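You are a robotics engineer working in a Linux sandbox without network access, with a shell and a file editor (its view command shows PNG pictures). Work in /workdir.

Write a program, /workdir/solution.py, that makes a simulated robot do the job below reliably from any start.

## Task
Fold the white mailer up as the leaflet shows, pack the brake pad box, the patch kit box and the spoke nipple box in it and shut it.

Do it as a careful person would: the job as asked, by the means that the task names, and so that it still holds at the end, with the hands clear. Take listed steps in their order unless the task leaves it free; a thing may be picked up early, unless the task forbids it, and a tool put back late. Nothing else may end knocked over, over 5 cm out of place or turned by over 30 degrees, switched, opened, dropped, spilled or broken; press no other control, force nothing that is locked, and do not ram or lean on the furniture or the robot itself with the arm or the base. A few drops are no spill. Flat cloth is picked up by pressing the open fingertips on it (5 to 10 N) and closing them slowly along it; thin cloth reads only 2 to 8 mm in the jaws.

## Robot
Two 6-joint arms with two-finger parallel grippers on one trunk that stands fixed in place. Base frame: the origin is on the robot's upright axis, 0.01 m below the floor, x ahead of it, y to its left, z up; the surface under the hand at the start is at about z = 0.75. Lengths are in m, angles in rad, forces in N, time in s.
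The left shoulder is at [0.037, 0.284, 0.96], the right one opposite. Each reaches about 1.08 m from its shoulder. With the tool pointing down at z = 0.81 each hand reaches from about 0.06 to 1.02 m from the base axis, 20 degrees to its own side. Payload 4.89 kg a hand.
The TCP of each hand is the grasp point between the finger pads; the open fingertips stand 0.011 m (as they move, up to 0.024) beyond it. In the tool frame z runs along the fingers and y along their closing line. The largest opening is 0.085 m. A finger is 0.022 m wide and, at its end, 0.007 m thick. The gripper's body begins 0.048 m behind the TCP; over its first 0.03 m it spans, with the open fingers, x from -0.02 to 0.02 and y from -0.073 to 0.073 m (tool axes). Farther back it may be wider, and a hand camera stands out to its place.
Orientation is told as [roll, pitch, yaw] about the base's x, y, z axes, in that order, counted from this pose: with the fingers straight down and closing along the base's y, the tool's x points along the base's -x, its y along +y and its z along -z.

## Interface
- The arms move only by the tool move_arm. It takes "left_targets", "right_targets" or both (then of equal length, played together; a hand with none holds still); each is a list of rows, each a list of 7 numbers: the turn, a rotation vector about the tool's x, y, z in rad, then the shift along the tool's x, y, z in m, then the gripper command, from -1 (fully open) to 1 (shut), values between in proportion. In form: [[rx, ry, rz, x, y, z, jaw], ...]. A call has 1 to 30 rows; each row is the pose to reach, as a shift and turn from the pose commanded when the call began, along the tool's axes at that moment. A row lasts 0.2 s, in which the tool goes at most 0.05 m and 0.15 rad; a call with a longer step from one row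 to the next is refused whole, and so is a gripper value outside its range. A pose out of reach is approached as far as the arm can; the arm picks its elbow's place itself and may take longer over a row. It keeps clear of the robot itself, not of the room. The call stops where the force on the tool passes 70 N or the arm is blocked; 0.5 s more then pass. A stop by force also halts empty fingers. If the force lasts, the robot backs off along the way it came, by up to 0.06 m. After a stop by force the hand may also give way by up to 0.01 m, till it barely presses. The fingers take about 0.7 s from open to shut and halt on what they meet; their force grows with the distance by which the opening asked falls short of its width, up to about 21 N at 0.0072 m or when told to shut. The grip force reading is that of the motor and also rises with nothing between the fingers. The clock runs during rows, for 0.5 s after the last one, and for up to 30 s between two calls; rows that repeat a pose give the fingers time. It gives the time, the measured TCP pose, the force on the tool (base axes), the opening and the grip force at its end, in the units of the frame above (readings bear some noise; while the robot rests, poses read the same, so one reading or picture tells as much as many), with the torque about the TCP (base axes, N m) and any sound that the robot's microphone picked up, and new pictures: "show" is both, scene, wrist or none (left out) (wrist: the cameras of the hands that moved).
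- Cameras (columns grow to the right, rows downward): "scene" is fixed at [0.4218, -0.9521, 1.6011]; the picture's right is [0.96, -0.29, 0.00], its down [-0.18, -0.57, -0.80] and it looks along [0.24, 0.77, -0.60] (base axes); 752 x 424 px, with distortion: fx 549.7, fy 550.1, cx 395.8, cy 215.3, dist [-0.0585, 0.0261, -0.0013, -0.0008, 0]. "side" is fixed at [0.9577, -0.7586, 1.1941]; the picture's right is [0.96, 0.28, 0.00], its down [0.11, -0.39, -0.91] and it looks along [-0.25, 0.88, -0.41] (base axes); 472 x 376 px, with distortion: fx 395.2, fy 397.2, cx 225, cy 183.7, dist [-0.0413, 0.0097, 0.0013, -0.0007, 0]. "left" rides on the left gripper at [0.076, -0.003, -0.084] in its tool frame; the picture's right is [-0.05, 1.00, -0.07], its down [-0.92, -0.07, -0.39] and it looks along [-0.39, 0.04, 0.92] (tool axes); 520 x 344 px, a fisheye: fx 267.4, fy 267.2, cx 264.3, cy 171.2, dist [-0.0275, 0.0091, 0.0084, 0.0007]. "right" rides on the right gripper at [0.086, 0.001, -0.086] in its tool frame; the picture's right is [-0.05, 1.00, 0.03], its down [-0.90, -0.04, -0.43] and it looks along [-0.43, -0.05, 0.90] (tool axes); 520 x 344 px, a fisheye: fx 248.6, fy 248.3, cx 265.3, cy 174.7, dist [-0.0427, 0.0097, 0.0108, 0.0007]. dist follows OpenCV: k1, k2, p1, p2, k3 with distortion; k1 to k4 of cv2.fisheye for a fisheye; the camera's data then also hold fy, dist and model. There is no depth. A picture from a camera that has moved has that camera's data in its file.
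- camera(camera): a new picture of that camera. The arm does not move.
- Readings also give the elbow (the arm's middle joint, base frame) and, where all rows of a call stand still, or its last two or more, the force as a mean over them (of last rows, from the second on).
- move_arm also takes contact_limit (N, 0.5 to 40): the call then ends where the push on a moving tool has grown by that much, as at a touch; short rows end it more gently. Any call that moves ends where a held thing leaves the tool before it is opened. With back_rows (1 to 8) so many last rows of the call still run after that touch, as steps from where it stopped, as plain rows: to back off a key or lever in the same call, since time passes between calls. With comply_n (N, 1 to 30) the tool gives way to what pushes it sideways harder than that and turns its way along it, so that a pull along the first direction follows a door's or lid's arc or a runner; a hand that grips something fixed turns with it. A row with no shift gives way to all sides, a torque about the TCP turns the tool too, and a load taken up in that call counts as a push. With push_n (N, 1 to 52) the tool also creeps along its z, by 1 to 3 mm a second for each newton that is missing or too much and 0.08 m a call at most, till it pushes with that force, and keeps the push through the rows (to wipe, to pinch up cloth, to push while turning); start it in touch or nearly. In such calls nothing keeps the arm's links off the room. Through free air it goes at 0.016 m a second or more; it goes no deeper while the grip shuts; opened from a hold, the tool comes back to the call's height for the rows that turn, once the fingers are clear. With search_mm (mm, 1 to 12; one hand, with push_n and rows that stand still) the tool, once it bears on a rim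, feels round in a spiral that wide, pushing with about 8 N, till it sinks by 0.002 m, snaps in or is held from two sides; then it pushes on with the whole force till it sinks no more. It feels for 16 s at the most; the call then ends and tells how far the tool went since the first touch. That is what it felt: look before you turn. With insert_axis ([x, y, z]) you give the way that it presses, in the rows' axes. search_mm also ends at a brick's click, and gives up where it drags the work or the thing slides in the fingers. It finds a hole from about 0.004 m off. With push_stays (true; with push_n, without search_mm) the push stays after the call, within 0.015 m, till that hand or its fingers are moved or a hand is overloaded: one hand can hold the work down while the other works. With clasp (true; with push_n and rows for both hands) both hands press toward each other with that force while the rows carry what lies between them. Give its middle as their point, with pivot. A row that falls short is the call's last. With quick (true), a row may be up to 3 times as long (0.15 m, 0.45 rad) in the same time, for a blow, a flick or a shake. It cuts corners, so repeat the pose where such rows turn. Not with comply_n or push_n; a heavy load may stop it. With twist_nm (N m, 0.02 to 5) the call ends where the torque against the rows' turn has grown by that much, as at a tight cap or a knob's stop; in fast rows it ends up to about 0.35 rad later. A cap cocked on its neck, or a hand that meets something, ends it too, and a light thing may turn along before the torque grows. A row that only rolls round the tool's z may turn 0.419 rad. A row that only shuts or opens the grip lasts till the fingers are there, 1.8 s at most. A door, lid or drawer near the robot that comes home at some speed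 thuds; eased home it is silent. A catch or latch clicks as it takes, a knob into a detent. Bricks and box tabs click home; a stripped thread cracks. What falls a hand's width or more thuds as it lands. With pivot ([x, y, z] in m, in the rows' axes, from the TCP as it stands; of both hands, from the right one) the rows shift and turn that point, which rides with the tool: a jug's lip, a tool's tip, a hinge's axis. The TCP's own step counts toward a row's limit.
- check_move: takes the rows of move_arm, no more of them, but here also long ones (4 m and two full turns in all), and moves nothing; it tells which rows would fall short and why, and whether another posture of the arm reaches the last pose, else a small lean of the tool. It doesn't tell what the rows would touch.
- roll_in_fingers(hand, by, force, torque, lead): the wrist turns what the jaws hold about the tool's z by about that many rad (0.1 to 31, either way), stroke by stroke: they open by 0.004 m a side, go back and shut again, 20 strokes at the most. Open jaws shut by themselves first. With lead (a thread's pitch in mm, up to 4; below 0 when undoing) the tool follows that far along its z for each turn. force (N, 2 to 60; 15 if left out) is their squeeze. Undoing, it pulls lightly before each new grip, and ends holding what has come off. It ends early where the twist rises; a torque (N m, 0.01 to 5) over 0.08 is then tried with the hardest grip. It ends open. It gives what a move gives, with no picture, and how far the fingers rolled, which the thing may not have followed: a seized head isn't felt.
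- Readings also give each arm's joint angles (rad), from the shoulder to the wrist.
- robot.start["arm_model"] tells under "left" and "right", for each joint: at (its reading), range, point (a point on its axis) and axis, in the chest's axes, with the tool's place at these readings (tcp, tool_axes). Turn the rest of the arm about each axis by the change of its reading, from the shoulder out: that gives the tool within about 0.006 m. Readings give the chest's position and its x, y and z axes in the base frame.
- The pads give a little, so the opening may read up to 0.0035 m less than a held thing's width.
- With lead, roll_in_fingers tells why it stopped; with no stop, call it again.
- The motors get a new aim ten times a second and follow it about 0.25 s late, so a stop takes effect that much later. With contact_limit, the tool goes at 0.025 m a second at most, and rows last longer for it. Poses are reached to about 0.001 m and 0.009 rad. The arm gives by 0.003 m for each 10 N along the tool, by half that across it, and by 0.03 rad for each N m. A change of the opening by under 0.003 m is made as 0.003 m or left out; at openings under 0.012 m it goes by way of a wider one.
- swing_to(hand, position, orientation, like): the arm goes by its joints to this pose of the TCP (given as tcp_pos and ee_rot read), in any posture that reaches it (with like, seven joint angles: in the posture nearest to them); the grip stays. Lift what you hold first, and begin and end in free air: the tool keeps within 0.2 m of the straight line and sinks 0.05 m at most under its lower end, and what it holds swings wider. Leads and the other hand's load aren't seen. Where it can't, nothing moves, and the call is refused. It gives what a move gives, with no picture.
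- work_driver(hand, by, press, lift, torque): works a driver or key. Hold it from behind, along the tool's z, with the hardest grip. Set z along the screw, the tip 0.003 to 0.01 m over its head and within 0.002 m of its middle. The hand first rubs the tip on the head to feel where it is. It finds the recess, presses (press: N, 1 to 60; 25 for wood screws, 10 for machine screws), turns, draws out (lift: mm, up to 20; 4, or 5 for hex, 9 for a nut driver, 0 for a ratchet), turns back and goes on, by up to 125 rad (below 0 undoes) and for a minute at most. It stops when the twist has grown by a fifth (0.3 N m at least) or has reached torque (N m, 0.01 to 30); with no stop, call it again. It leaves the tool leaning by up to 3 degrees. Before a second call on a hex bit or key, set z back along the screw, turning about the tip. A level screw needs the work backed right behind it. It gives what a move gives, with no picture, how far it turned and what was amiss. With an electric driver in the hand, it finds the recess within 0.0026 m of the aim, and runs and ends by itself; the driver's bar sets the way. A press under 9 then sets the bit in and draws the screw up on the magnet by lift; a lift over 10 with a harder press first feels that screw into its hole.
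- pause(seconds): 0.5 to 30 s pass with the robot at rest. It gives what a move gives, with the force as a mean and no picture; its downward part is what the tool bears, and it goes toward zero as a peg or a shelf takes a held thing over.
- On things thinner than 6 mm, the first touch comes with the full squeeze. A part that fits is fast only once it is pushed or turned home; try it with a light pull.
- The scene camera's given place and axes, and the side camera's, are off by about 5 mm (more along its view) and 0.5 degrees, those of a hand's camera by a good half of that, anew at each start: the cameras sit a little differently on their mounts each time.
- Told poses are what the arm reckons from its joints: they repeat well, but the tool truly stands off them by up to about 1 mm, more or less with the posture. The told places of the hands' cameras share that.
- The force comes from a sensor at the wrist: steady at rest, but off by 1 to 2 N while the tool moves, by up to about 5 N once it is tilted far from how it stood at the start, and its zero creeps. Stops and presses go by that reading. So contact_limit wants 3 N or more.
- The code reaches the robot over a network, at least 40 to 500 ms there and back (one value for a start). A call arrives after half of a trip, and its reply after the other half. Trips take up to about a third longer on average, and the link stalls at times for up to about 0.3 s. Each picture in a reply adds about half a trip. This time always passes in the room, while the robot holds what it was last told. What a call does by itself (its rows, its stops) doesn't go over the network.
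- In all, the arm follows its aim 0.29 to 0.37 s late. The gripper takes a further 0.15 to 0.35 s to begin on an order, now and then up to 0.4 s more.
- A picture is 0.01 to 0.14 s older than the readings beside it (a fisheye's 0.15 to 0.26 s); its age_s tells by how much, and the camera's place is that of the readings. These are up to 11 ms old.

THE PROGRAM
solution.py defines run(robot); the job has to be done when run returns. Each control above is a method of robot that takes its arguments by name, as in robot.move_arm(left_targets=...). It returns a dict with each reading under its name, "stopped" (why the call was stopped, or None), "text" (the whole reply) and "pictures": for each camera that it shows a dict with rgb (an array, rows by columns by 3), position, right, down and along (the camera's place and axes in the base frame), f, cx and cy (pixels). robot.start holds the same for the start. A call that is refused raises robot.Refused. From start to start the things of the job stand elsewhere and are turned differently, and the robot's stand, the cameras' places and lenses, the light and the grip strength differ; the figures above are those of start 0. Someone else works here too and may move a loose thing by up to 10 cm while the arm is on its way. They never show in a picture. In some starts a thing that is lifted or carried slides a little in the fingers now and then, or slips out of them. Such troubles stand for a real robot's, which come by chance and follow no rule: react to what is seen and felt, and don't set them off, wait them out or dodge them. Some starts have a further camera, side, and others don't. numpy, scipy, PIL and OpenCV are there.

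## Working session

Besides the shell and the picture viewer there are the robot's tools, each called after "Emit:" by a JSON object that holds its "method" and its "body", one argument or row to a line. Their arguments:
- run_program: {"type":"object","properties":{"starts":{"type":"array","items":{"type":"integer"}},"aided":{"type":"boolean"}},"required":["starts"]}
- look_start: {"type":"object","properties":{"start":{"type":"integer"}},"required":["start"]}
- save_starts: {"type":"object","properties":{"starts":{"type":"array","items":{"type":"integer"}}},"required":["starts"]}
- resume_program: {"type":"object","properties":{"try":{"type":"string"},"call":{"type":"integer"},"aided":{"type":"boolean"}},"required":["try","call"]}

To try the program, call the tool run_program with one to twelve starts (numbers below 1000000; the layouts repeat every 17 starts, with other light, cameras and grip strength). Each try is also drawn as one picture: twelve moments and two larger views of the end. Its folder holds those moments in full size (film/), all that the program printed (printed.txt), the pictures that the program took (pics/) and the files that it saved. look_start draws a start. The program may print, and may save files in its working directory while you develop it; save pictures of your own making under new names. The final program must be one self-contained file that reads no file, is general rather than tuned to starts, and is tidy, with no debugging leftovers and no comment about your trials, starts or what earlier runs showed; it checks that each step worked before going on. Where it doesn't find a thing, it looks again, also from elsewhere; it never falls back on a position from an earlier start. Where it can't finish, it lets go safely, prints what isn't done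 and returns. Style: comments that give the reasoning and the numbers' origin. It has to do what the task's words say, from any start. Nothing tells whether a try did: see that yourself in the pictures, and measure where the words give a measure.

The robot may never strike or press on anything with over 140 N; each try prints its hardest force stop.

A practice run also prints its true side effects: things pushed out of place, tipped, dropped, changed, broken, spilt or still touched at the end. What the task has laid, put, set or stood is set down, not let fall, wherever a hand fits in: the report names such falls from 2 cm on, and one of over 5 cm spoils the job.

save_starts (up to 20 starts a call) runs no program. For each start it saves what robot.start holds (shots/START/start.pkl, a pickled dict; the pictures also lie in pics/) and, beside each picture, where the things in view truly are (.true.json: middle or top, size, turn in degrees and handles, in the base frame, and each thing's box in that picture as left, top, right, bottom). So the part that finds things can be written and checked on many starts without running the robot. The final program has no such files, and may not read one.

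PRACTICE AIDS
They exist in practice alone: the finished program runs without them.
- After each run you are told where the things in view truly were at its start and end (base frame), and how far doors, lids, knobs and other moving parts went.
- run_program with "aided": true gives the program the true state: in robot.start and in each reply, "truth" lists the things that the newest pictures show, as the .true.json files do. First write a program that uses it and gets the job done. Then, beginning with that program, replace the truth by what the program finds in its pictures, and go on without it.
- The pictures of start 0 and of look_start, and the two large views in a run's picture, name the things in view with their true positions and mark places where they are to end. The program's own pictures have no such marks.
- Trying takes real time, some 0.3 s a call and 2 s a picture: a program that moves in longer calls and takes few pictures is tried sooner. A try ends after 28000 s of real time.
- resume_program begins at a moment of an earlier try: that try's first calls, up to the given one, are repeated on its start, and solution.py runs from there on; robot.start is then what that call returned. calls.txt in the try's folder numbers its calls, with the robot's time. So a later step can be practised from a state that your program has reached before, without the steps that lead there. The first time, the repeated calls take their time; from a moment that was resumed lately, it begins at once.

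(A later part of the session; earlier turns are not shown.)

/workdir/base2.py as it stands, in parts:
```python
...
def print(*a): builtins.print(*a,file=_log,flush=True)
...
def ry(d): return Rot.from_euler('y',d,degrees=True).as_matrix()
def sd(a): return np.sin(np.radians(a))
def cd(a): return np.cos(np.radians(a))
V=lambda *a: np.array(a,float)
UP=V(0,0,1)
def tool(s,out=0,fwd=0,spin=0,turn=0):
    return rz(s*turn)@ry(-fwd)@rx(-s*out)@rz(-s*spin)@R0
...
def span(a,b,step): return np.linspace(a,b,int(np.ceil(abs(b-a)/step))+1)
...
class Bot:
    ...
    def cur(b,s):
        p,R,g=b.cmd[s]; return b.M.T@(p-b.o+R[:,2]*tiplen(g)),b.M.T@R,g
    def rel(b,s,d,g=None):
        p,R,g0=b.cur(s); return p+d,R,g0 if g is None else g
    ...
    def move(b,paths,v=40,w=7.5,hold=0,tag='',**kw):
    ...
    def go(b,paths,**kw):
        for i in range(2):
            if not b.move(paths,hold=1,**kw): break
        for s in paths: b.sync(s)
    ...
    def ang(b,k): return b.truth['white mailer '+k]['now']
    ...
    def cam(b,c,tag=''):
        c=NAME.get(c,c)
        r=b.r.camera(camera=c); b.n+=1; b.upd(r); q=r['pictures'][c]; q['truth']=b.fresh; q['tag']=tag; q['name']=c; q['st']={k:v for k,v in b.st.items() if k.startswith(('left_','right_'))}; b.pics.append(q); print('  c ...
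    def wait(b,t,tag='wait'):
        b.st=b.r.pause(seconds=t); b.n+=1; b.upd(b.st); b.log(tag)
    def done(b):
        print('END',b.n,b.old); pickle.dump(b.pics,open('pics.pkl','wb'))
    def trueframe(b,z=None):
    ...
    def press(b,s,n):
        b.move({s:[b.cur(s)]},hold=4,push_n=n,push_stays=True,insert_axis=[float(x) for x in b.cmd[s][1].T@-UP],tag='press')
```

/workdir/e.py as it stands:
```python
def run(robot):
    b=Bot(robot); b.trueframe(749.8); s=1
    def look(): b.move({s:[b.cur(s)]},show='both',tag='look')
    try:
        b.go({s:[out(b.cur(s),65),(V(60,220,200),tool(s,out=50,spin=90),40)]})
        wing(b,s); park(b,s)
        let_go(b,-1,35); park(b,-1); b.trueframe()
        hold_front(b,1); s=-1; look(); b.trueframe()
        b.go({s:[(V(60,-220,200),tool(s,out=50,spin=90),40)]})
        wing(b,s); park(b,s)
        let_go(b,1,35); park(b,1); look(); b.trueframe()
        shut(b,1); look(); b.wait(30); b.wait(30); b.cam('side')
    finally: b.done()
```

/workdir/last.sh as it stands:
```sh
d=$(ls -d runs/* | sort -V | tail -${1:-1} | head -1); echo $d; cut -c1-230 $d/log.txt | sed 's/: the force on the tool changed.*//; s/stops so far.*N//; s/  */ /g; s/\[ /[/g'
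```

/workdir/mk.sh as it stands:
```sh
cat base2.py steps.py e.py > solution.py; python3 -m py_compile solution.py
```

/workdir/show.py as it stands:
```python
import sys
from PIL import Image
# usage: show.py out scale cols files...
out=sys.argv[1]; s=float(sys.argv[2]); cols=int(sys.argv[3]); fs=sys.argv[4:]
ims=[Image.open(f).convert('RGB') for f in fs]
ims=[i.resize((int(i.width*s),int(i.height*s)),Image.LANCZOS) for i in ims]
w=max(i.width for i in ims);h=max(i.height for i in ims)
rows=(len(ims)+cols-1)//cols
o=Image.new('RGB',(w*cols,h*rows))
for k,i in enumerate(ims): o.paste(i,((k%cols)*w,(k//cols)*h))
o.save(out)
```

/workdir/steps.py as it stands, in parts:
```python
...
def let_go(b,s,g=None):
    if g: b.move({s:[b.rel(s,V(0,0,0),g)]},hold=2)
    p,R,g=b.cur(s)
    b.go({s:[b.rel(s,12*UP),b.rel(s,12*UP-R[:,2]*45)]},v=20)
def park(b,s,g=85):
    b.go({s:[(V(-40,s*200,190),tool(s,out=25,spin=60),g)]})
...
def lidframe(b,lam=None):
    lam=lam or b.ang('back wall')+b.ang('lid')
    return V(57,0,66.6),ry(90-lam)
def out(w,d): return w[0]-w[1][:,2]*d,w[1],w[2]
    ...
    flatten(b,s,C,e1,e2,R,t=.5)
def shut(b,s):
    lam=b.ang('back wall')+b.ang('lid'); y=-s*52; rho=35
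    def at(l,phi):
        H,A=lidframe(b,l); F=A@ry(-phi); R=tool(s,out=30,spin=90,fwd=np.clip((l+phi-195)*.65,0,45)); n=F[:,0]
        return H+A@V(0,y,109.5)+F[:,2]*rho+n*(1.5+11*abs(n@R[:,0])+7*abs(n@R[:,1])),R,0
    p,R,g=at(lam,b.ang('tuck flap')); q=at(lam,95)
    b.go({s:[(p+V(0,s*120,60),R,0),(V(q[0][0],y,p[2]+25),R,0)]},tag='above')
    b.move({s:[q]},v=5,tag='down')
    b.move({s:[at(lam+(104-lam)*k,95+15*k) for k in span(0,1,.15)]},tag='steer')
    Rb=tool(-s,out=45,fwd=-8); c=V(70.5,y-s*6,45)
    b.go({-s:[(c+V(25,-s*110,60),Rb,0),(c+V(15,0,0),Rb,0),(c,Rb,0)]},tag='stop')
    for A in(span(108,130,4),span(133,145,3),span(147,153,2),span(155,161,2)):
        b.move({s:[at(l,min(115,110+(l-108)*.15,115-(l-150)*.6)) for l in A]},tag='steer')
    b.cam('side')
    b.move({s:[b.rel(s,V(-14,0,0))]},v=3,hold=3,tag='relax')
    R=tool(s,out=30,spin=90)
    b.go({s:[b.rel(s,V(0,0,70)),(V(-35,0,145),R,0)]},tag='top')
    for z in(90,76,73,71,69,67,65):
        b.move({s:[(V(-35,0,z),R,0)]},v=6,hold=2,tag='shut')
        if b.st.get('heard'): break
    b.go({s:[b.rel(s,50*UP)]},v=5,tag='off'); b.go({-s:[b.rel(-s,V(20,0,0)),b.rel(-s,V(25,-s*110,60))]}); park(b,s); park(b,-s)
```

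View /workdir/runs/023_start0/film.png

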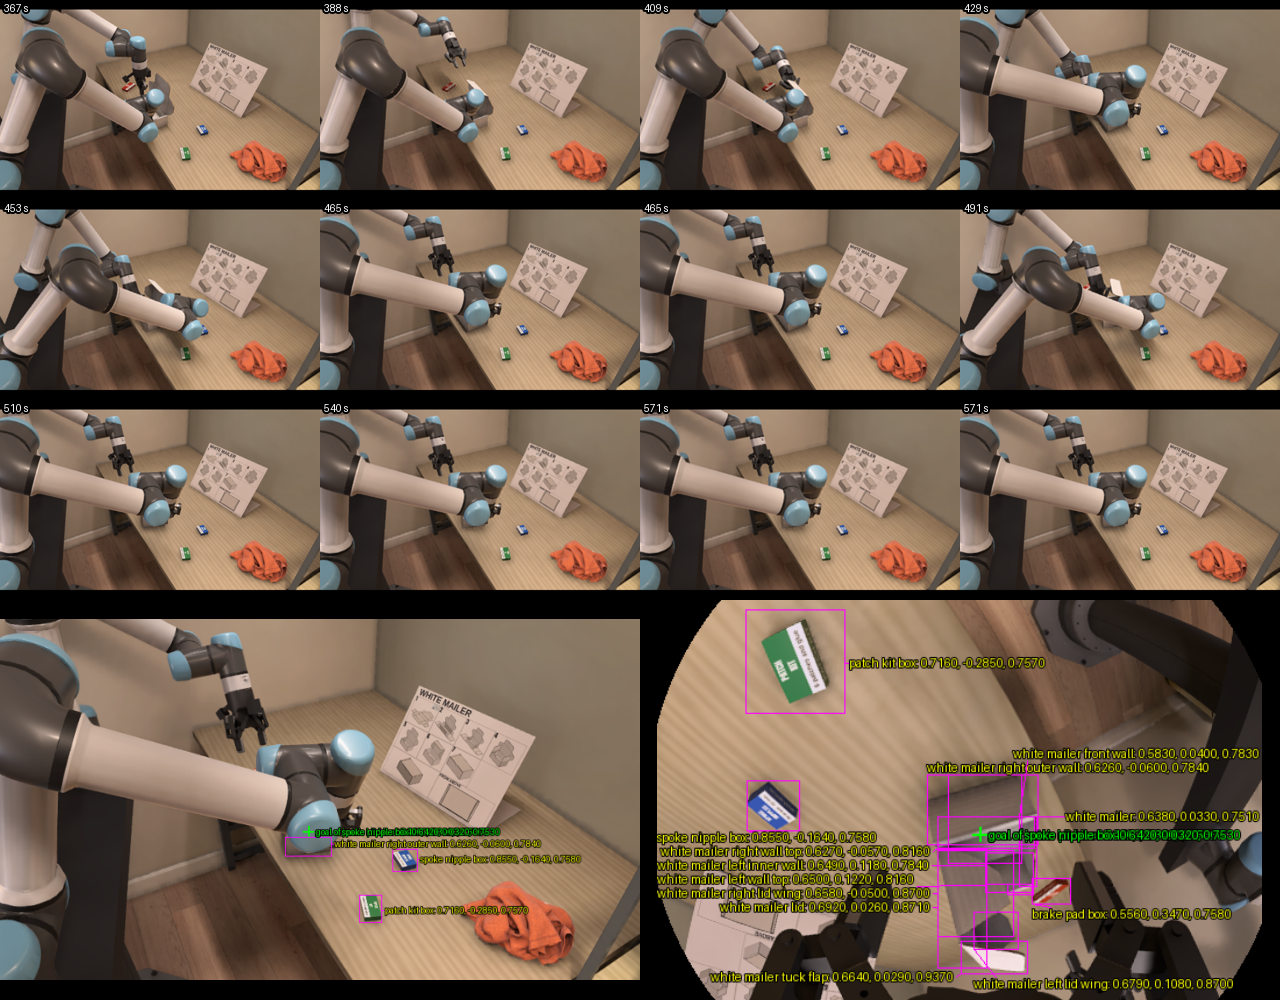

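```bash
cd /workdir && python3 - <<'E'
s=open('steps.py').read()
s=s[:s.index('def shut(')]+'''def shut(b,s):
    y=s*25; rho=33; G=58
    R=tool(-s,out=30,spin=90); p=V(-10,-s*96,68)
    b.go({-s:[(p+V(0,-s*30,50),R,0),(p+4*UP,R,0)]}); b.press(-s,14)
    def onlid(th,a):
        H,A=lidframe(b,180-th); return H+A@V(1.5,y,109.5-a)
    def rear(th,a,fwd,g): return onlid(th,a)-g/2*V(cd(fwd),0,sd(fwd)),tool(s,spin=90,fwd=fwd),g
    def fork(th,T):
        H,A=lidframe(b,180-th); B=H+A@(V(0,y,109.5)+ry(-T)@V(1.5,0,rho))
        q=A.T@(B-onlid(th,0)); a=-q[2]+np.sqrt(G*G-q[0]**2); d=onlid(th,a)-B
        return rear(th,a,np.degrees(np.arctan2(d[2],d[0])),G)
    th=180-b.ang('back wall')-b.ang('lid'); T=b.ang('tuck flap')
    w=rear(th+5,13,0,85)
    b.go({s:[out(w,70),w]},tag='above')
    b.move({s:[rear(t,np.interp(t,(38,85),(28,13)),np.interp(t,(38,70),(-9,0)),85) for t in span(th,38,5)]},tag='lid')
    b.move({s:[rear(38,28,-9,g) for g in span(85,G,5)]},hold=1,tag='gap')
    for A in(span(T,85,4),span(88,110,4)): b.move({s:[fork(38,t) for t in A]},tag='bend')
    b.cam('side')
    for A in(span(38,30,2),span(29,22,2)): b.move({s:[fork(t,110) for t in A]},tag='in')
    b.move({s:[rear(21,20,5,G)]},v=5,tag='slide')
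    for A in(span(20,6,3),(3,),(1,),(0,),(-1,),(-2,),(-3,)): b.move({s:[rear(t,20,0,G) for t in A]},hold=1,tag='shut')
    b.wait(5)
    b.go({s:[b.rel(s,20*UP)]},v=2,tag='off'); b.go({s:[b.rel(s,50*UP)]}); park(b,s); let_go(b,-s); park(b,-s)
'''
open('steps.py','w').write(s)
open('e.py','w').write('''def run(robot):
    b=Bot(robot); b.trueframe(749.8); s=-1
    def look(): b.move({s:[b.cur(s)]},show='both',tag='look')
    try:
        shut(b,1); look(); b.wait(30); b.wait(30); b.cam('side')
    finally: b.done()
''')
E
sh mk.sh
```

```text
(no output)
```

```bash
cd /workdir && sed -n 205,214p runs/023_start0/calls.txt | cut -c1-150; wc -l runs/023_start0/calls.txt; head -3 runs/023_start0/calls.txt | cut -c1-200
```

```text
205 457.7 s move_arm
206 459.8 s move_arm
207 461.0 s move_arm
208 462.6 s move_arm
209 464.5 s move_arm
210 465.3 s move_arm
211 468.0 s move_arm
212 470.6 s move_arm
213 472.8 s move_arm
214 476.7 s move_arm
236 runs/023_start0/calls.txt
1 4.3 s move_arm
2 5.9 s move_arm
3 9.0 s move_arm
```

Emit:
{"method": "resume_program", "body": {
  "try": "023_start0",
  "call": 210,
  "aided": true
}}

```text
start 0: the program ran to its end; ended at 574 s after 28 calls; force stops 0; side effects: none; picture: runs/024_start0/film.png
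truly, at the start (base frame, m): white mailer middle [0.609, 0.014, 0.751], turned -75.0 degrees; brake pad box middle [0.556, 0.347, 0.758], turned 41.0 degrees; white mailer inside top [0.613, 0.015, 0.753], turned -75.0 degrees; patch kit box middle [0.716, -0.285, 0.757], turned -100.0 degrees; spoke nipple box middle [0.855, -0.164, 0.758], turned -88.0 degrees; white mailer left wall top middle [0.568, 0.171, 0.751], turned to 0.0 degrees (shut 90.0, open 0.0); white mailer left inner wall middle [0.559, 0.205, 0.751], turned to 0.0 degrees (shut 90.0, open 0.0); white mailer left outer wall middle [0.577, 0.136, 0.751], turned to -0.0 degrees (shut 90.0, open 0.0); white mailer left back ear middle [0.665, 0.148, 0.751], turned to 0.0 degrees (shut 90.0, open 0.0); white mailer left front ear middle [0.495, 0.103, 0.751], turned to -0.0 degrees (shut 90.0, open 0.0); white mailer left lid wing middle [0.753, 0.162, 0.751], turned to 0.0 degrees (shut 90.0, open 0.0); white mailer back wall middle [0.695, 0.037, 0.751], turned to -0.0 degrees (shut 90.0, open 0.0); white mailer front wall middle [0.523, -0.008, 0.751], turned to -0.0 degrees (shut 90.0, open 0.0); white mailer right inner wall middle [0.659, -0.176, 0.751], turned to 0.0 degrees (shut 90.0, open 0.0); white mailer lid middle [0.78, 0.059, 0.751], turned to -0.0 degrees (shut 90.0, open 0.0); white mailer right wall top middle [0.65, -0.142, 0.751], turned to 0.0 degrees (shut 90.0, open 0.0)
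truly, at the end (base frame, m): white mailer middle [0.596, 0.012, 0.751], turned -65.0 degrees; brake pad box middle [0.556, 0.347, 0.758], turned 41.0 degrees; white mailer inside top [0.599, 0.014, 0.753], turned -65.0 degrees; patch kit box middle [0.716, -0.285, 0.757], turned -100.0 degrees; spoke nipple box middle [0.855, -0.164, 0.758], turned -88.0 degrees; white mailer left lid wing middle [0.559, 0.082, 0.829], turned to 97.4 degrees (shut 90.0, open 0.0); white mailer left wall top middle [0.558, 0.094, 0.816], turned to 92.0 degrees (shut 90.0, open 0.0); white mailer right lid wing middle [0.626, -0.061, 0.829], turned to 97.6 degrees (shut 90.0, open 0.0); white mailer right wall top middle [0.634, -0.07, 0.816], turned to 89.8 degrees (shut 90.0, open 0.0); white mailer left outer wall middle [0.556, 0.097, 0.784], turned to 89.6 degrees (shut 90.0, open 0.0); white mailer left back ear middle [0.586, 0.107, 0.782], turned to 89.5 degrees (shut 90.0, open 0.0); white mailer left inner wall middle [0.559, 0.09, 0.784], turned to 87.4 degrees (shut 90.0, open 0.0); white mailer right front ear middle [0.606, -0.083, 0.782], turned to 89.5 degrees (shut 90.0, open 0.0); white mailer right outer wall middle [0.635, -0.073, 0.784], turned to 89.6 degrees (shut 90.0, open 0.0); white mailer right inner wall middle [0.632, -0.066, 0.784], turned to 89.6 degrees (shut 90.0, open 0.0); white mailer tuck flap middle [0.54, -0.014, 0.87], turned to 54.4 degrees (shut 90.0, open 0.0)
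truly, parts that move: white mailer left wall top turns from 90 (shut) to 0 (open) degrees: 0 at the start, 0 to 92 on the way, 92 at the end; white mailer left inner wall turns from 90 (shut) to 0 (open) degrees: 0 at the start, 0 to 87.4 on the way, 87.4 at the end; white mailer left outer wall turns from 90 (shut) to 0 (open) degrees: -0 at the start, -0 to 89.6 on the way, 89.6 at the end; white mailer left back ear turns from 90 (shut) to 0 (open) degrees: 0 at the start, 0 to 89.5 on the way, 89.5 at the end; white mailer left front ear turns from 90 (shut) to 0 (open) degrees: -0 at the start, -0 to -0 on the way, -0 at the end; white mailer left lid wing turns from 90 (shut) to 0 (open) degrees: 0 at the start, -0.3 to 172 on the way, 97.4 at the end; white mailer back wall turns from 90 (shut) to 0 (open) degrees: -0 at the start, -0 to 91 on the way, 91 at the end; white mailer front wall turns from 90 (shut) to 0 (open) degrees: -0 at the start, -0 to 91.2 on the way, 90.7 at the end
```

```bash
cd /workdir && sh last.sh
```

```text
runs/024_start0
frame [619. 13. 749.8] 13.0
[2|470] press r:[-10.1 -95.2 65.5] F[-2.8 0. 12.9] g0.0 F=90 B=90 Lid=-12 T=64 lW=98 rW=98 rfE=90 rbE=90 rO=90 rT=90 rI=90 M=[0 0 1]13/0
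[3|472] above l:[43.8 25.4 158.5] F[0.2 0.9 -0.3] g85.0 lT=92
[4|476] lid l:[-48.2 25.1 126.3] F[0.3 0.3 3.4] g86.6 Lid=49 lW=97 M=[1 0 1]13/0
[5|478] gap l:[-34.4 25.5 123.6] F[-0.7 0.6 2.2] g59.3 
[6|480] bend l:[-23.7 25.3 111.1] F[-1.1 0.2 1.3] g58.9 T=86
[7|482] bend l:[-11.9 25.4 102.1] F[-2.3 0.5 2.1] g59.3 Lid=50 T=107 M=[2 0 1]12/0
 cam 8 side 
[9|484] in l:[-16.3 25.6 92.4] F[-1.8 0.5 1.7] g59.3 Lid=57 T=106
[10|486] in l:[-17.3 25.3 84.2] F[2.8 0.8 2.2] g62.0 F=89 Lid=60 T=108
[11|488] slide l:[-53.8 25.5 98.3] F[2.5 2. -0.3] g59.7 F=90 Lid=55 T=103 M=[-25 4 1]26/0
[12|490] shut l:[-60.1 24.7 80.1] F[0.8 0.6 1.1] g58.5 Lid=77 T=70 M=[-23 4 1]25/0 stopped in row 7 (left hand): the held thing left the tool; the commanded pose is now the measured one
[13|492] shut l:[-61. 24.5 73.3] F[0.3 0.2 2.6] g58.1 Lid=84 T=63
[14|493] shut l:[-61. 24.5 71.4] F[0. 0.9 5.4] g58.1 Lid=85 T=57
[15|494] shut l:[-60.6 24.3 70.7] F[0.5 1.1 6.9] g58.5 Lid=86 T=55
[16|495] shut l:[-60.2 24.5 70. ] F[1.3 -0.1 8.5] g58.9 F=91 T=53
[17|496] shut l:[-60.3 24.3 69.2] F[1.5 0.2 9.8] g59.3 T=52
[18|497] shut l:[-59.4 24.2 68.7] F[2.4 0.4 11.5] g60.1 T=51
[19|502] wait T=48
[20|505] off l:[-61.9 24.4 83.2] F[-0.1 0.6 -0.1] g57.7 Lid=77 T=54
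[25|513] look r:[-40.1 -200.1 190.1] F[-0.7 0.6 -0.8] g85.0 lbE=90 lO=90 lI=87
[26|544] wait 
[27|574] wait 
 cam 28 side 
END 28 {'F': 91, 'B': 90, 'Lid': 77, 'T': 54, 'lW': 97, 'rW': 98, 'rfE': 90, 'rbE': 90, 'rO': 90, 'rT': 90, 'rI': 90, 'M': '[-23 4 1]25/0', 'lT': 92, 'lbE': 90, 'lO': 90, 'lI': 87}
```

```bash
cd /workdir && cat > e.py <<'E'
def run(robot):
    b=Bot(robot); b.trueframe(749.8); s=1
    def tell():
        for k in('tuck flap','lid','front wall','back wall','left lid wing','right lid wing'):
            t=b.truth.get('white mailer '+k)
            if t: print('   ',k,t['now'],*[b.M.T@(np.array(t[q])*1000-b.o) for q in('pivot','centre')])
    try:
        for c in('side','left','right','scene'): b.cam(c)
        tell()
        b.move({s:[b.rel(s,V(3,0,0))]},hold=2,tag='x'); b.cam('side'); tell()
        b.move({s:[b.rel(s,V(3,0,-2))]},hold=2,tag='x'); b.cam('side'); tell()
    finally: b.done()
E
sh mk.sh
```

```text
(no output)
```

Emit:
{"method": "resume_program", "body": {
  "try": "024_start0",
  "call": 220,
  "aided": true
}}

```text
start 0: the program ran to its end; ended at 490 s after 8 calls; force stops 0; side effects: mailer lid is still touched; mailer flap is still touched; mailer right side is still touched; mailer right roll is still touched; picture: runs/025_start0/film.png
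truly, at the start (base frame, m): white mailer middle [0.609, 0.014, 0.751], turned -75.0 degrees; brake pad box middle [0.556, 0.347, 0.758], turned 41.0 degrees; white mailer inside top [0.613, 0.015, 0.753], turned -75.0 degrees; patch kit box middle [0.716, -0.285, 0.757], turned -100.0 degrees; spoke nipple box middle [0.855, -0.164, 0.758], turned -88.0 degrees; white mailer left wall top middle [0.568, 0.171, 0.751], turned to 0.0 degrees (shut 90.0, open 0.0); white mailer left inner wall middle [0.559, 0.205, 0.751], turned to 0.0 degrees (shut 90.0, open 0.0); white mailer left outer wall middle [0.577, 0.136, 0.751], turned to -0.0 degrees (shut 90.0, open 0.0); white mailer left back ear middle [0.665, 0.148, 0.751], turned to 0.0 degrees (shut 90.0, open 0.0); white mailer left front ear middle [0.495, 0.103, 0.751], turned to -0.0 degrees (shut 90.0, open 0.0); white mailer left lid wing middle [0.753, 0.162, 0.751], turned to 0.0 degrees (shut 90.0, open 0.0); white mailer back wall middle [0.695, 0.037, 0.751], turned to -0.0 degrees (shut 90.0, open 0.0); white mailer front wall middle [0.523, -0.008, 0.751], turned to -0.0 degrees (shut 90.0, open 0.0); white mailer right inner wall middle [0.659, -0.176, 0.751], turned to 0.0 degrees (shut 90.0, open 0.0); white mailer lid middle [0.78, 0.059, 0.751], turned to -0.0 degrees (shut 90.0, open 0.0); white mailer right wall top middle [0.65, -0.142, 0.751], turned to 0.0 degrees (shut 90.0, open 0.0)
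truly, at the end (base frame, m): white mailer middle [0.621, 0.013, 0.751], turned -78.0 degrees; brake pad box middle [0.556, 0.347, 0.758], turned 41.0 degrees; patch kit box middle [0.716, -0.285, 0.757], turned -100.0 degrees; spoke nipple box middle [0.855, -0.164, 0.758], turned -88.0 degrees; white mailer right wall top middle [0.64, -0.075, 0.816], turned to 89.8 degrees (shut 90.0, open 0.0); white mailer right lid wing middle [0.634, -0.065, 0.826], turned to 97.6 degrees (shut 90.0, open 0.0); white mailer tuck flap middle [0.581, 0.004, 0.847], turned to 112.8 degrees (shut 90.0, open 0.0); white mailer lid middle [0.63, 0.015, 0.846], turned to 56.9 degrees (shut 90.0, open 0.0); white mailer right outer wall middle [0.641, -0.079, 0.784], turned to 89.6 degrees (shut 90.0, open 0.0); white mailer left lid wing middle [0.601, 0.089, 0.826], turned to 97.4 degrees (shut 90.0, open 0.0); white mailer left wall top middle [0.601, 0.101, 0.816], turned to 92.0 degrees (shut 90.0, open 0.0); white mailer front wall middle [0.565, 0.001, 0.783], turned to 89.4 degrees (shut 90.0, open 0.0); white mailer left inner wall middle [0.602, 0.097, 0.784], turned to 87.4 degrees (shut 90.0, open 0.0); white mailer left front ear middle [0.57, 0.094, 0.783], turned to 89.5 degrees (shut 90.0, open 0.0); white mailer left outer wall middle [0.601, 0.104, 0.784], turned to 89.6 degrees (shut 90.0, open 0.0); white mailer back wall middle [0.676, 0.025, 0.784], turned to 90.2 degrees (shut 90.0, open 0.0)
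truly, parts that move: white mailer left wall top turns from 90 (shut) to 0 (open) degrees: 0 at the start, 0 to 92 on the way, 92 at the end; white mailer left inner wall turns from 90 (shut) to 0 (open) degrees: 0 at the start, 0 to 87.4 on the way, 87.4 at the end; white mailer left outer wall turns from 90 (shut) to 0 (open) degrees: -0 at the start, -0 to 89.6 on the way, 89.6 at the end; white mailer left back ear turns from 90 (shut) to 0 (open) degrees: 0 at the start, 0 to 0 on the way, 0 at the end; white mailer left front ear turns from 90 (shut) to 0 (open) degrees: -0 at the start, -0 to 89.5 on the way, 89.5 at the end; white mailer left lid wing turns from 90 (shut) to 0 (open) degrees: 0 at the start, 0 to 97.5 on the way, 97.4 at the end; white mailer back wall turns from 90 (shut) to 0 (open) degrees: -0 at the start, -0 to 91.2 on the way, 90.2 at the end; white mailer front wall turns from 90 (shut) to 0 (open) degrees: -0 at the start, -0 to 90.1 on the way, 89.4 at the end
```

```bash
cd /workdir && sh last.sh; d=$(ls -d runs/* | sort -V | tail -1); python3 show.py v/a.png 1.3 2 $d/pics/*left.png $d/pics/*right.png $(ls $d/pics/*side.png | head -1); ls $d/pics
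```

```text
runs/025_start0
frame [621. 13. 749.8] 12.32
 cam 1 side F=89 Lid=60 T=108 lW=97 rW=98 lO=90 rO=90 lT=92 rT=90 lI=87 rI=90 M=[0 0 1]12/0
 cam 2 left T=109 lfE=90
 cam 3 right B=91
 cam 4 scene 
 tuck flap 108.7 [-41. -0.3 119.2] [-46.1 -0.2 90.2]
 lid 60.2 [55.3 0.2 66.2] [7.1 -0.5 93.2]
 front wall 89.4 [-56.3 0. 1.2] [-57.3 0.2 33.2]
 back wall 91.2 [56.3 -0. 1.2] [55.3 0.2 34.2]
 left lid wing 97.4 [8.7 82. 92.2] [-4.3 78.7 72.2]
 right lid wing 97.6 [7.6 -82.5 92.2] [-4.9 -78.8 72.2]
[5|488] x l:[-17. 25.5 85.2] F[2. 1.9 1.9] g64.7 Lid=56 T=112
 cam 6 side 
 tuck flap 111.5 [-37.9 0.1 126.2] [-43. 0.2 97.2]
 lid 55.9 [54.3 0.4 66.2] [8.2 0.2 96.2]
 front wall 89.4 [-57.3 0.2 1.2] [-57.3 0.2 33.2]
 back wall 91.2 [56.3 -0. 1.2] [55.3 0.2 34.2]
 left lid wing 97.4 [9.7 81.8 95.2] [-4.3 78.7 76.2]
 right lid wing 97.6 [9.7 -82. 95.2] [-4.9 -78.8 76.2]
[7|490] x l:[-15. 25.7 85.1] F[-4.2 3.1 6.3] g64.7 B=90 Lid=57 T=113
 cam 8 side 
 tuck flap 112.8 [-35.9 -0.4 126.2] [-41. -0.3 97.2]
 lid 56.9 [55.3 0.2 66.2] [9.2 0. 96.2]
 front wall 89.4 [-57.3 0.2 1.2] [-57.3 0.2 33.2]
 back wall 90.2 [56.3 -0. 1.2] [56.3 -0. 34.2]
 left lid wing 97.4 [10.7 81.6 95.2] [-3.3 78.5 76.2]
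 right lid wing 97.6 [10.7 -82.2 95.2] [-3.9 -79. 76.2]
END 8 {'F': 89, 'Lid': 57, 'T': 113, 'lW': 97, 'rW': 98, 'lO': 90, 'rO': 90, 'lT': 92, 'rT': 90, 'lI': 87, 'rI': 90, 'M': '[0 0 1]12/0', 'lfE': 90, 'B': 90}
272_side.json
272_side.png
273_left.json
273_left.png
274_right.json
274_right.png
275_scene.json
275_scene.png
277_side.json
277_side.png
279_side.json
279_side.png
```

View /workdir/v/a.png

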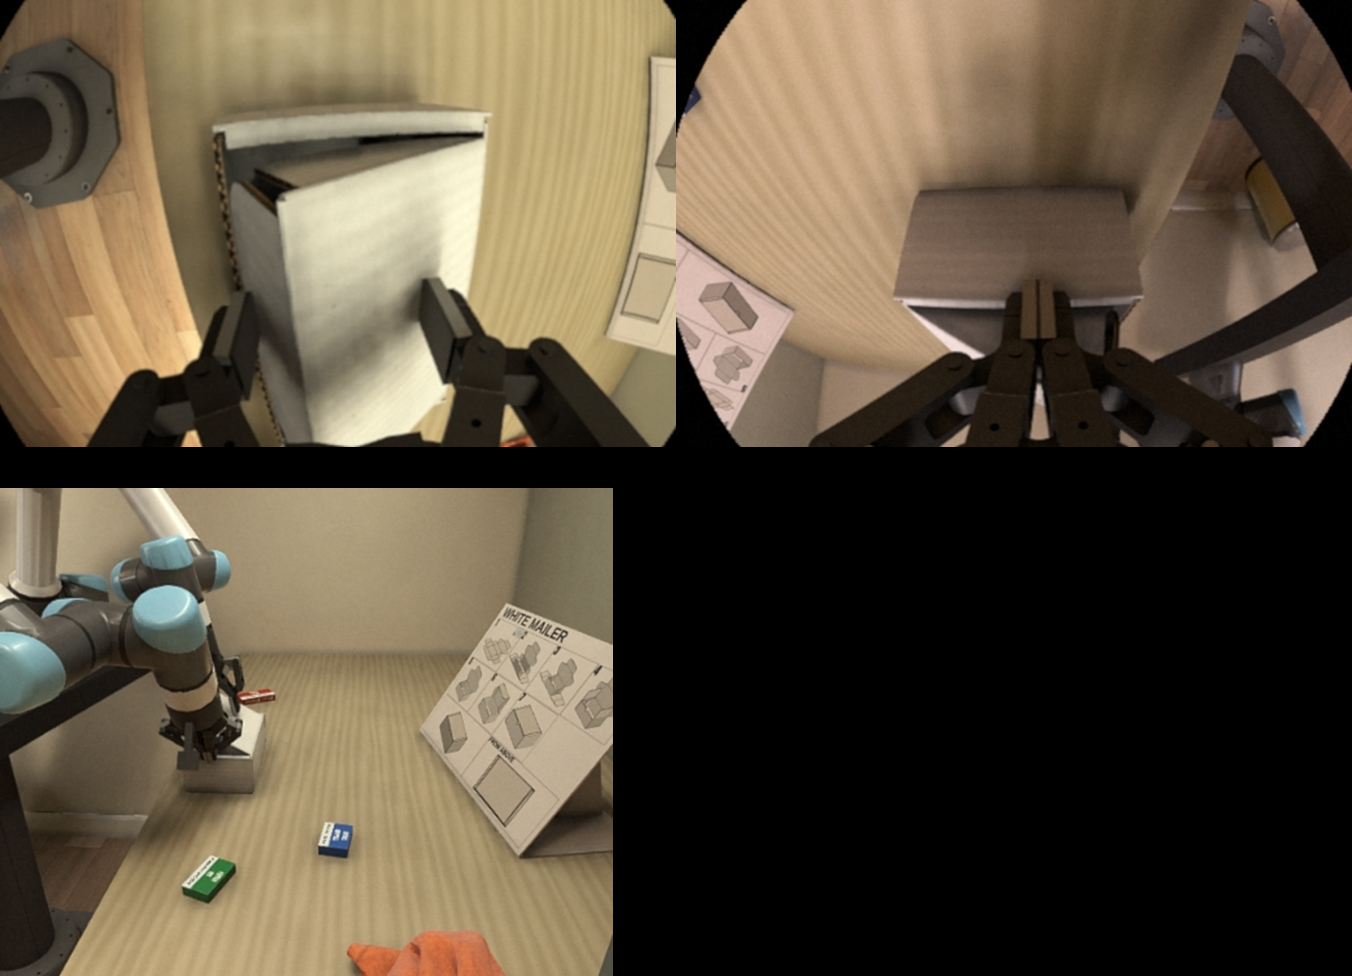

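```bash
cd /workdir && python3 - <<'E'
s=open('steps.py').read()
s=s.replace("y=s*25; rho=33; G=58","y=s*25; rho=28; G=52")
s=s.replace("p=V(-10,-s*96,68)\n    b.go({-s:[(p+V(0,-s*30,50),R,0),(p+4*UP,R,0)]}); b.press(-s,14)","p=V(0,-s*96,68)\n    b.go({-s:[(p+V(0,-s*30,50),R,75),(p+4*UP,R,75)]}); b.press(-s,14)")
s=s.replace("span(88,110,4)","span(88,116,4)").replace("for A in(span(38,30,2),span(29,22,2)): b.move({s:[fork(t,110) for t in A]},tag='in')","for A in(span(38,30,2),span(29,26,2),span(25,19,2)): b.move({s:[fork(t,np.interp(t,(19,26),(108,116))) for t in A]},tag='in')").replace("rear(21,20,5,G)","rear(19,20,5,G)")
s=s.replace("np.interp(t,(38,85),(28,13))","np.interp(t,(38,85),(26,13))").replace("rear(38,28,-9,g)","rear(38,26,-9,g)").replace("    b.cam('side')\n    for A in(span(38,30","    for A in(span(38,30")
open('steps.py','w').write(s)
open('e.py','w').write('''def run(robot):
    b=Bot(robot); b.trueframe(749.8); s=-1
    def look(): b.move({s:[b.cur(s)]},show='both',tag='look')
    try:
        shut(b,1); look(); b.wait(30); b.wait(30); b.cam('side')
    finally: b.done()
''')
E
sh mk.sh
```

```text
(no output)
```

Emit:
{"method": "resume_program", "body": {
  "try": "023_start0",
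  "call": 210,
  "aided": true
}}

```text
start 0: the program ran to its end; ended at 576 s after 29 calls; force stops 0; side effects: none; picture: runs/026_start0/film.png
truly, at the start (base frame, m): white mailer middle [0.609, 0.014, 0.751], turned -75.0 degrees; brake pad box middle [0.556, 0.347, 0.758], turned 41.0 degrees; white mailer inside top [0.613, 0.015, 0.753], turned -75.0 degrees; patch kit box middle [0.716, -0.285, 0.757], turned -100.0 degrees; spoke nipple box middle [0.855, -0.164, 0.758], turned -88.0 degrees; white mailer left wall top middle [0.568, 0.171, 0.751], turned to 0.0 degrees (shut 90.0, open 0.0); white mailer left inner wall middle [0.559, 0.205, 0.751], turned to 0.0 degrees (shut 90.0, open 0.0); white mailer left outer wall middle [0.577, 0.136, 0.751], turned to -0.0 degrees (shut 90.0, open 0.0); white mailer left back ear middle [0.665, 0.148, 0.751], turned to 0.0 degrees (shut 90.0, open 0.0); white mailer left front ear middle [0.495, 0.103, 0.751], turned to -0.0 degrees (shut 90.0, open 0.0); white mailer left lid wing middle [0.753, 0.162, 0.751], turned to 0.0 degrees (shut 90.0, open 0.0); white mailer back wall middle [0.695, 0.037, 0.751], turned to -0.0 degrees (shut 90.0, open 0.0); white mailer front wall middle [0.523, -0.008, 0.751], turned to -0.0 degrees (shut 90.0, open 0.0); white mailer right inner wall middle [0.659, -0.176, 0.751], turned to 0.0 degrees (shut 90.0, open 0.0); white mailer lid middle [0.78, 0.059, 0.751], turned to -0.0 degrees (shut 90.0, open 0.0); white mailer right wall top middle [0.65, -0.142, 0.751], turned to 0.0 degrees (shut 90.0, open 0.0)
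truly, at the end (base frame, m): white mailer middle [0.618, 0.013, 0.751], turned -77.0 degrees; brake pad box middle [0.556, 0.347, 0.758], turned 41.0 degrees; white mailer inside top [0.622, 0.013, 0.753], turned -77.0 degrees; patch kit box middle [0.716, -0.285, 0.757], turned -100.0 degrees; spoke nipple box middle [0.855, -0.164, 0.758], turned -88.0 degrees; white mailer right wall top middle [0.639, -0.075, 0.816], turned to 89.8 degrees (shut 90.0, open 0.0); white mailer left wall top middle [0.597, 0.1, 0.816], turned to 91.9 degrees (shut 90.0, open 0.0); white mailer right outer wall middle [0.639, -0.078, 0.784], turned to 89.6 degrees (shut 90.0, open 0.0); white mailer left outer wall middle [0.596, 0.104, 0.784], turned to 89.6 degrees (shut 90.0, open 0.0); white mailer right inner wall middle [0.638, -0.071, 0.784], turned to 89.6 degrees (shut 90.0, open 0.0); white mailer right lid wing middle [0.637, -0.064, 0.79], turned to 97.6 degrees (shut 90.0, open 0.0); white mailer left lid wing middle [0.601, 0.09, 0.79], turned to 97.4 degrees (shut 90.0, open 0.0); white mailer left inner wall middle [0.598, 0.097, 0.784], turned to 87.4 degrees (shut 90.0, open 0.0); white mailer lid middle [0.618, 0.013, 0.814], turned to 91.3 degrees (shut 90.0, open 0.0); white mailer front wall middle [0.562, -0.001, 0.783], turned to 89.3 degrees (shut 90.0, open 0.0); white mailer tuck flap middle [0.565, 0.0, 0.783], turned to 88.3 degrees (shut 90.0, open 0.0)
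truly, parts that move: white mailer left wall top turns from 90 (shut) to 0 (open) degrees: 0 at the start, 0 to 92 on the way, 91.9 at the end; white mailer left inner wall turns from 90 (shut) to 0 (open) degrees: 0 at the start, 0 to 87.4 on the way, 87.4 at the end; white mailer left outer wall turns from 90 (shut) to 0 (open) degrees: -0 at the start, -0 to 89.6 on the way, 89.6 at the end; white mailer left back ear turns from 90 (shut) to 0 (open) degrees: 0 at the start, 0 to 0 on the way, 0 at the end; white mailer left front ear turns from 90 (shut) to 0 (open) degrees: -0 at the start, -0 to -0 on the way, -0 at the end; white mailer left lid wing turns from 90 (shut) to 0 (open) degrees: 0 at the start, 0 to 97.5 on the way, 97.4 at the end; white mailer back wall turns from 90 (shut) to 0 (open) degrees: -0 at the start, -0 to 91.2 on the way, 91.1 at the end; white mailer front wall turns from 90 (shut) to 0 (open) degrees: -0 at the start, -0 to 90.1 on the way, 89.3 at the end
```

```bash
cd /workdir && sh last.sh
```

```text
runs/026_start0
frame [619. 12.9 749.8] 13.03
[2|470] press r:[0.1 -95.5 66. ] F[-1.6 0.8 14.3] g77.2 F=90 B=90 Lid=-12 T=64 lW=98 rW=98 rO=90 lT=92 rT=90 lI=87 rI=90 M=[0 0 2]13/0
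[3|473] above l:[44.2 25.5 158.9] F[-0.2 0.7 -0.3] g85.0 
[4|476] lid l:[-50.3 25. 127.9] F[0.4 -0.1 3.1] g86.2 B=91 Lid=49 lW=97 M=[0 0 1]13/0
[5|479] gap l:[-33.4 25.1 124.1] F[-0.8 0.9 2.2] g52.6 
[6|481] bend l:[-23.9 25. 114. ] F[-2.7 1.1 4.8] g51.1 T=86 lO=90
[7|484] bend l:[-11.5 24.9 106.3] F[-3. 1.6 4.9] g56.6 Lid=51 T=111 M=[1 0 1]12/0
[8|485] in l:[-16.3 25. 97.1] F[-3. 1.6 3.6] g56.2 Lid=58
[9|487] in l:[-18.3 25.2 92.1] F[-3. 2.1 3.5] g56.2 Lid=63
[10|488] in l:[-24.1 25.1 83.4] F[-2. 0.6 3.1] g55.4 Lid=70 T=103
[11|489] slide l:[-33.4 25.1 86. ] F[-1.3 1.5 1.1] g51.5 stopped in row 3 (left hand): the held thing left the tool; the commanded pose is now the measured one
[12|491] shut l:[-57.7 25.3 77.9] F[1.2 1.5 1.8] g51.5 Lid=82 T=97 M=[-1 -1 1]14/0
[13|492] shut l:[-58. 25.2 73.1] F[-0.3 0.8 1.7] g51.5 F=89 Lid=85 T=94
[14|493] shut l:[-58.3 25.4 69.9] F[-0.1 0.2 1.5] g51.5 Lid=88 T=92
[15|494] shut l:[-58.3 25.2 68.5] F[0.2 0.1 1.4] g51.5 T=91
[16|496] shut l:[-58.4 25.2 67.1] F[0.7 0.2 1.2] g51.5 Lid=89 T=90
[17|496] shut l:[-58.7 25.3 65.5] F[0.4 0.2 1.2] g51.5 Lid=90 T=89
[18|498] shut l:[-58.3 25.2 64.1] F[-0.2 0.5 3. ] g51.5 Lid=91 T=88
[19|503] wait 
[20|506] off l:[-59. 25.1 82.6] F[-0.4 0.7 -1.1] g51.1 
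[23|510] r:[-0.7 -107. 90.5] F[-0.7 0.1 -0.5] g65.5 M=[-1 0 1]13/0 stopped in row 3 (right hand): the held thing left the tool; the commanded pose is now the measured one
[26|515] look r:[-40.5 -199.2 189.6] F[-0.8 0.2 -0.8] g84.6 
[27|546] wait 
[28|576] wait 
 cam 29 side 
END 29 {'F': 89, 'B': 91, 'Lid': 91, 'T': 88, 'lW': 97, 'rW': 98, 'rO': 90, 'lT': 92, 'rT': 90, 'lI': 87, 'rI': 90, 'M': '[-1 0 1]13/0', 'lO': 90}
```

```bash
cd /workdir
python3 - <<'E'
import json,glob,numpy as np,cv2
im=np.full((900,1400,3),255,np.uint8)
def P(x,y): return (int(700-y*1.4),int(600-x*1.4))
def rect(x0,x1,y0,y1): cv2.rectangle(im,P(x0,y0),P(x1,y1),(0,0,0),2)
rect(-56,56,-228,228);rect(-121,-60,-142,142);rect(60,121,-142,142);rect(121,231,-138,138);rect(231,290,-77,77)
for s in sorted(map(int,[d.split('/')[1] for d in glob.glob('shots/*')])):
    T={}
    for f in glob.glob(f'shots/{s}/pics/*.true.json'):
        for t in json.load(open(f))['things']: T[t['name']]=t
    m=T['white mailer']; a=np.radians(m['yaw']+90); R=np.array([[np.cos(a),-np.sin(a)],[np.sin(a),np.cos(a)]])
    o=f"{s:5d} ({s%17:2d}) {m['centre']} {m['yaw']+90:4.0f}"
    for n,c in(('brake pad box',(0,0,255)),('patch kit box',(0,160,0)),('spoke nipple box',(255,0,0))):
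        t=T.get(n)
        if not t: o+=' | -'; continue
        p=R.T@(np.array(t['centre'][:2])-m['centre'][:2])*1000; y=t['yaw']-m['yaw']-90
        o+=f" | {p.round().astype(int)} {(y+90)%180-90:.0f} {[int(v*1000) for v in t['size']]} t{t['tilt']} X{t['centre'][0]:.2f}"
        pts=cv2.boxPoints(((p[0],p[1]),(t['size'][0]*1000,t['size'][1]*1000),y))
        cv2.polylines(im,[np.array([P(*q) for q in pts])],True,c,1); cv2.putText(im,str(s),P(*p),0,.4,c)
    print(o)
cv2.imwrite('v/a.png',im)
E
```

```text
    0 ( 0) [0.609, 0.014, 0.751]   15 | [ 35 335] 26 [86, 43, 16] t0 X0.56 | [  26 -317] 65 [65, 39, 15] t0 X0.72 | [ 192 -236] 77 [56, 41, 17] t0 X0.85
    1 ( 1) [0.626, 0.003, 0.736]  -14 | [  2 328] -83 [78, 39, 15] t0 X0.71 | [  18 -289] 77 [67, 40, 16] t0 X0.57 | [  98 -282] -78 [59, 43, 16] t0 X0.65
    2 ( 2) [0.648, 0.001, 0.74]  -10 | [  0 377] 63 [76, 38, 15] t0 X0.71 | [  53 -337] 82 [71, 43, 15] t0 X0.64 | [ 180 -259] 85 [56, 40, 17] t0 X0.78
    3 ( 3) [0.581, 0.047, 0.738]   -3 | [132 289] -33 [78, 39, 16] t0 X0.73 | [ -16 -291] 39 [68, 41, 16] t0 X0.55 | [  62 -370] 65 [53, 38, 16] t0 X0.62
    4 ( 4) [0.434, -0.068, 0.742]  -18 | [-114  417] 30 [85, 43, 16] t0 X0.45 | [  83 -241] -81 [65, 39, 16] t0 X0.44 | [ 211 -181] -66 [53, 38, 17] t0 X0.58
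    5 ( 5) [0.646, -0.029, 0.745]  -19 | [-130  348] 46 [81, 41, 16] t0 X0.64 | [ 113 -274] -84 [67, 40, 15] t0 X0.66 | [ 209 -222] -76 [57, 41, 17] t0 X0.77
    6 ( 6) [0.734, 0.07, 0.74]  -17 | [-137  295] 55 [86, 43, 16] t0 X0.69 | [ 129 -353] -62 [71, 42, 17] t0 X0.75 | [ 193 -311] -52 [56, 40, 16] t0 X0.83
    7 ( 7) [0.395, -0.101, 0.744]   32 | [187 251] 62 [76, 38, 16] t0 X0.42 | [-163 -234] 63 [75, 45, 17] t0 X0.38 | [ -85 -283] 17 [59, 43, 16] t0 X0.47
    8 ( 8) [0.704, 0.06, 0.744]   -9 | [123 292] 6 [83, 42, 16] t0 X0.87 | [-100 -279] 61 [75, 45, 15] t0 X0.56 | [  10 -341] 54 [57, 41, 16] t0 X0.66
    9 ( 9) [0.372, -0.033, 0.742]   -4 | [-52 409] -74 [80, 40, 17] t0 X0.35 | [  91 -214] -84 [72, 43, 16] t0 X0.45 | [ 200 -229] -63 [52, 38, 16] t0 X0.56
   10 (10) [0.377, 0.022, 0.742]   36 | [227 340] -65 [86, 43, 17] t0 X0.36 | [-117 -260] 54 [76, 45, 16] t0 X0.43 | [ -21 -286] 49 [55, 40, 17] t0 X0.53
   11 (11) [0.602, -0.002, 0.74]   10 | [ 63 352] -83 [84, 42, 16] t0 X0.60 | [ -10 -322] 63 [66, 40, 16] t0 X0.65 | [  88 -334] 74 [54, 39, 16] t0 X0.75
   12 (12) [0.605, -0.047, 0.75]   35 | [181 283] 76 [79, 40, 15] t0 X0.59 | [-132 -216] 51 [68, 41, 16] t0 X0.62 | [ -31 -327] 55 [53, 39, 15] t0 X0.77
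   13 (13) [0.432, 0.057, 0.732]  -15 | [-129  316] -84 [84, 42, 17] t0 X0.39 | [ 141 -295] -75 [74, 45, 15] t0 X0.49 | [ 264 -263] -41 [59, 43, 17] t0 X0.62
   14 (14) [0.733, -0.02, 0.749]   -4 | [ 45 304] -2 [85, 43, 17] t0 X0.80 | [  87 -265] 64 [66, 40, 16] t0 X0.80 | [ 163 -214] 75 [51, 37, 15] t0 X0.88
   15 (15) [0.422, -0.029, 0.735]   -3 | [ 96 266] -38 [83, 41, 15] t0 X0.53 | [  -3 -346] 77 [69, 41, 15] t0 X0.40 | [ 101 -358] 70 [54, 39, 15] t0 X0.50
   16 (16) [0.6, -0.004, 0.748]   -9 | [-69 323] 49 [86, 43, 16] t0 X0.58 | [  59 -313] -81 [73, 44, 16] t0 X0.61 | [ 180 -332] -79 [52, 38, 15] t0 X0.73
   17 ( 0) [0.609, 0.014, 0.751]   15 | [ 35 335] 26 [86, 43, 16] t0 X0.56 | [  26 -317] 65 [65, 39, 15] t0 X0.72 | [ 192 -236] 77 [56, 41, 17] t0 X0.85
   18 ( 1) [0.626, 0.003, 0.736]  -14 | [  2 328] -83 [78, 39, 15] t0 X0.71 | [  18 -289] 77 [67, 40, 16] t0 X0.57 | [  98 -282] -78 [59, 43, 16] t0 X0.65
   23 ( 6) [0.734, 0.07, 0.74]  -17 | [-137  295] 55 [86, 43, 16] t0 X0.69 | [ 129 -353] -62 [71, 42, 17] t0 X0.75 | [ 193 -311] -52 [56, 40, 16] t0 X0.83
   27 (10) [0.377, 0.022, 0.742]   36 | [227 340] -65 [86, 43, 17] t0 X0.36 | [-117 -260] 54 [76, 45, 16] t0 X0.43 | [ -21 -286] 49 [55, 40, 17] t0 X0.53
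   34 ( 0) [0.609, 0.014, 0.751]   15 | [ 35 335] 26 [86, 43, 16] t0 X0.56 | [  26 -317] 65 [65, 39, 15] t0 X0.72 | [ 192 -236] 77 [56, 41, 17] t0 X0.85
   40 ( 6) [0.734, 0.07, 0.74]  -17 | [-137  295] 55 [86, 43, 16] t0 X0.69 | [ 129 -353] -62 [71, 42, 17] t0 X0.75 | [ 193 -311] -52 [56, 40, 16] t0 X0.83
   44 (10) [0.377, 0.022, 0.742]   36 | [227 340] -65 [86, 43, 17] t0 X0.36 | [-117 -260] 54 [76, 45, 16] t0 X0.43 | [ -21 -286] 49 [55, 40, 17] t0 X0.53
 1006 ( 3) [0.581, 0.047, 0.738]   -3 | [132 289] -33 [78, 39, 16] t0 X0.73 | [ -16 -291] 39 [68, 41, 16] t0 X0.55 | [  62 -370] 65 [53, 38, 16] t0 X0.62
 1010 ( 7) [0.395, -0.101, 0.744]   32 | [187 251] 62 [76, 38, 16] t0 X0.42 | [-163 -234] 63 [75, 45, 17] t0 X0.38 | [ -85 -283] 17 [59, 43, 16] t0 X0.47
50007 (10) [0.377, 0.022, 0.742]   36 | [227 340] -65 [86, 43, 17] t0 X0.36 | [-117 -260] 54 [76, 45, 16] t0 X0.43 | [ -21 -286] 49 [55, 40, 17] t0 X0.53
```

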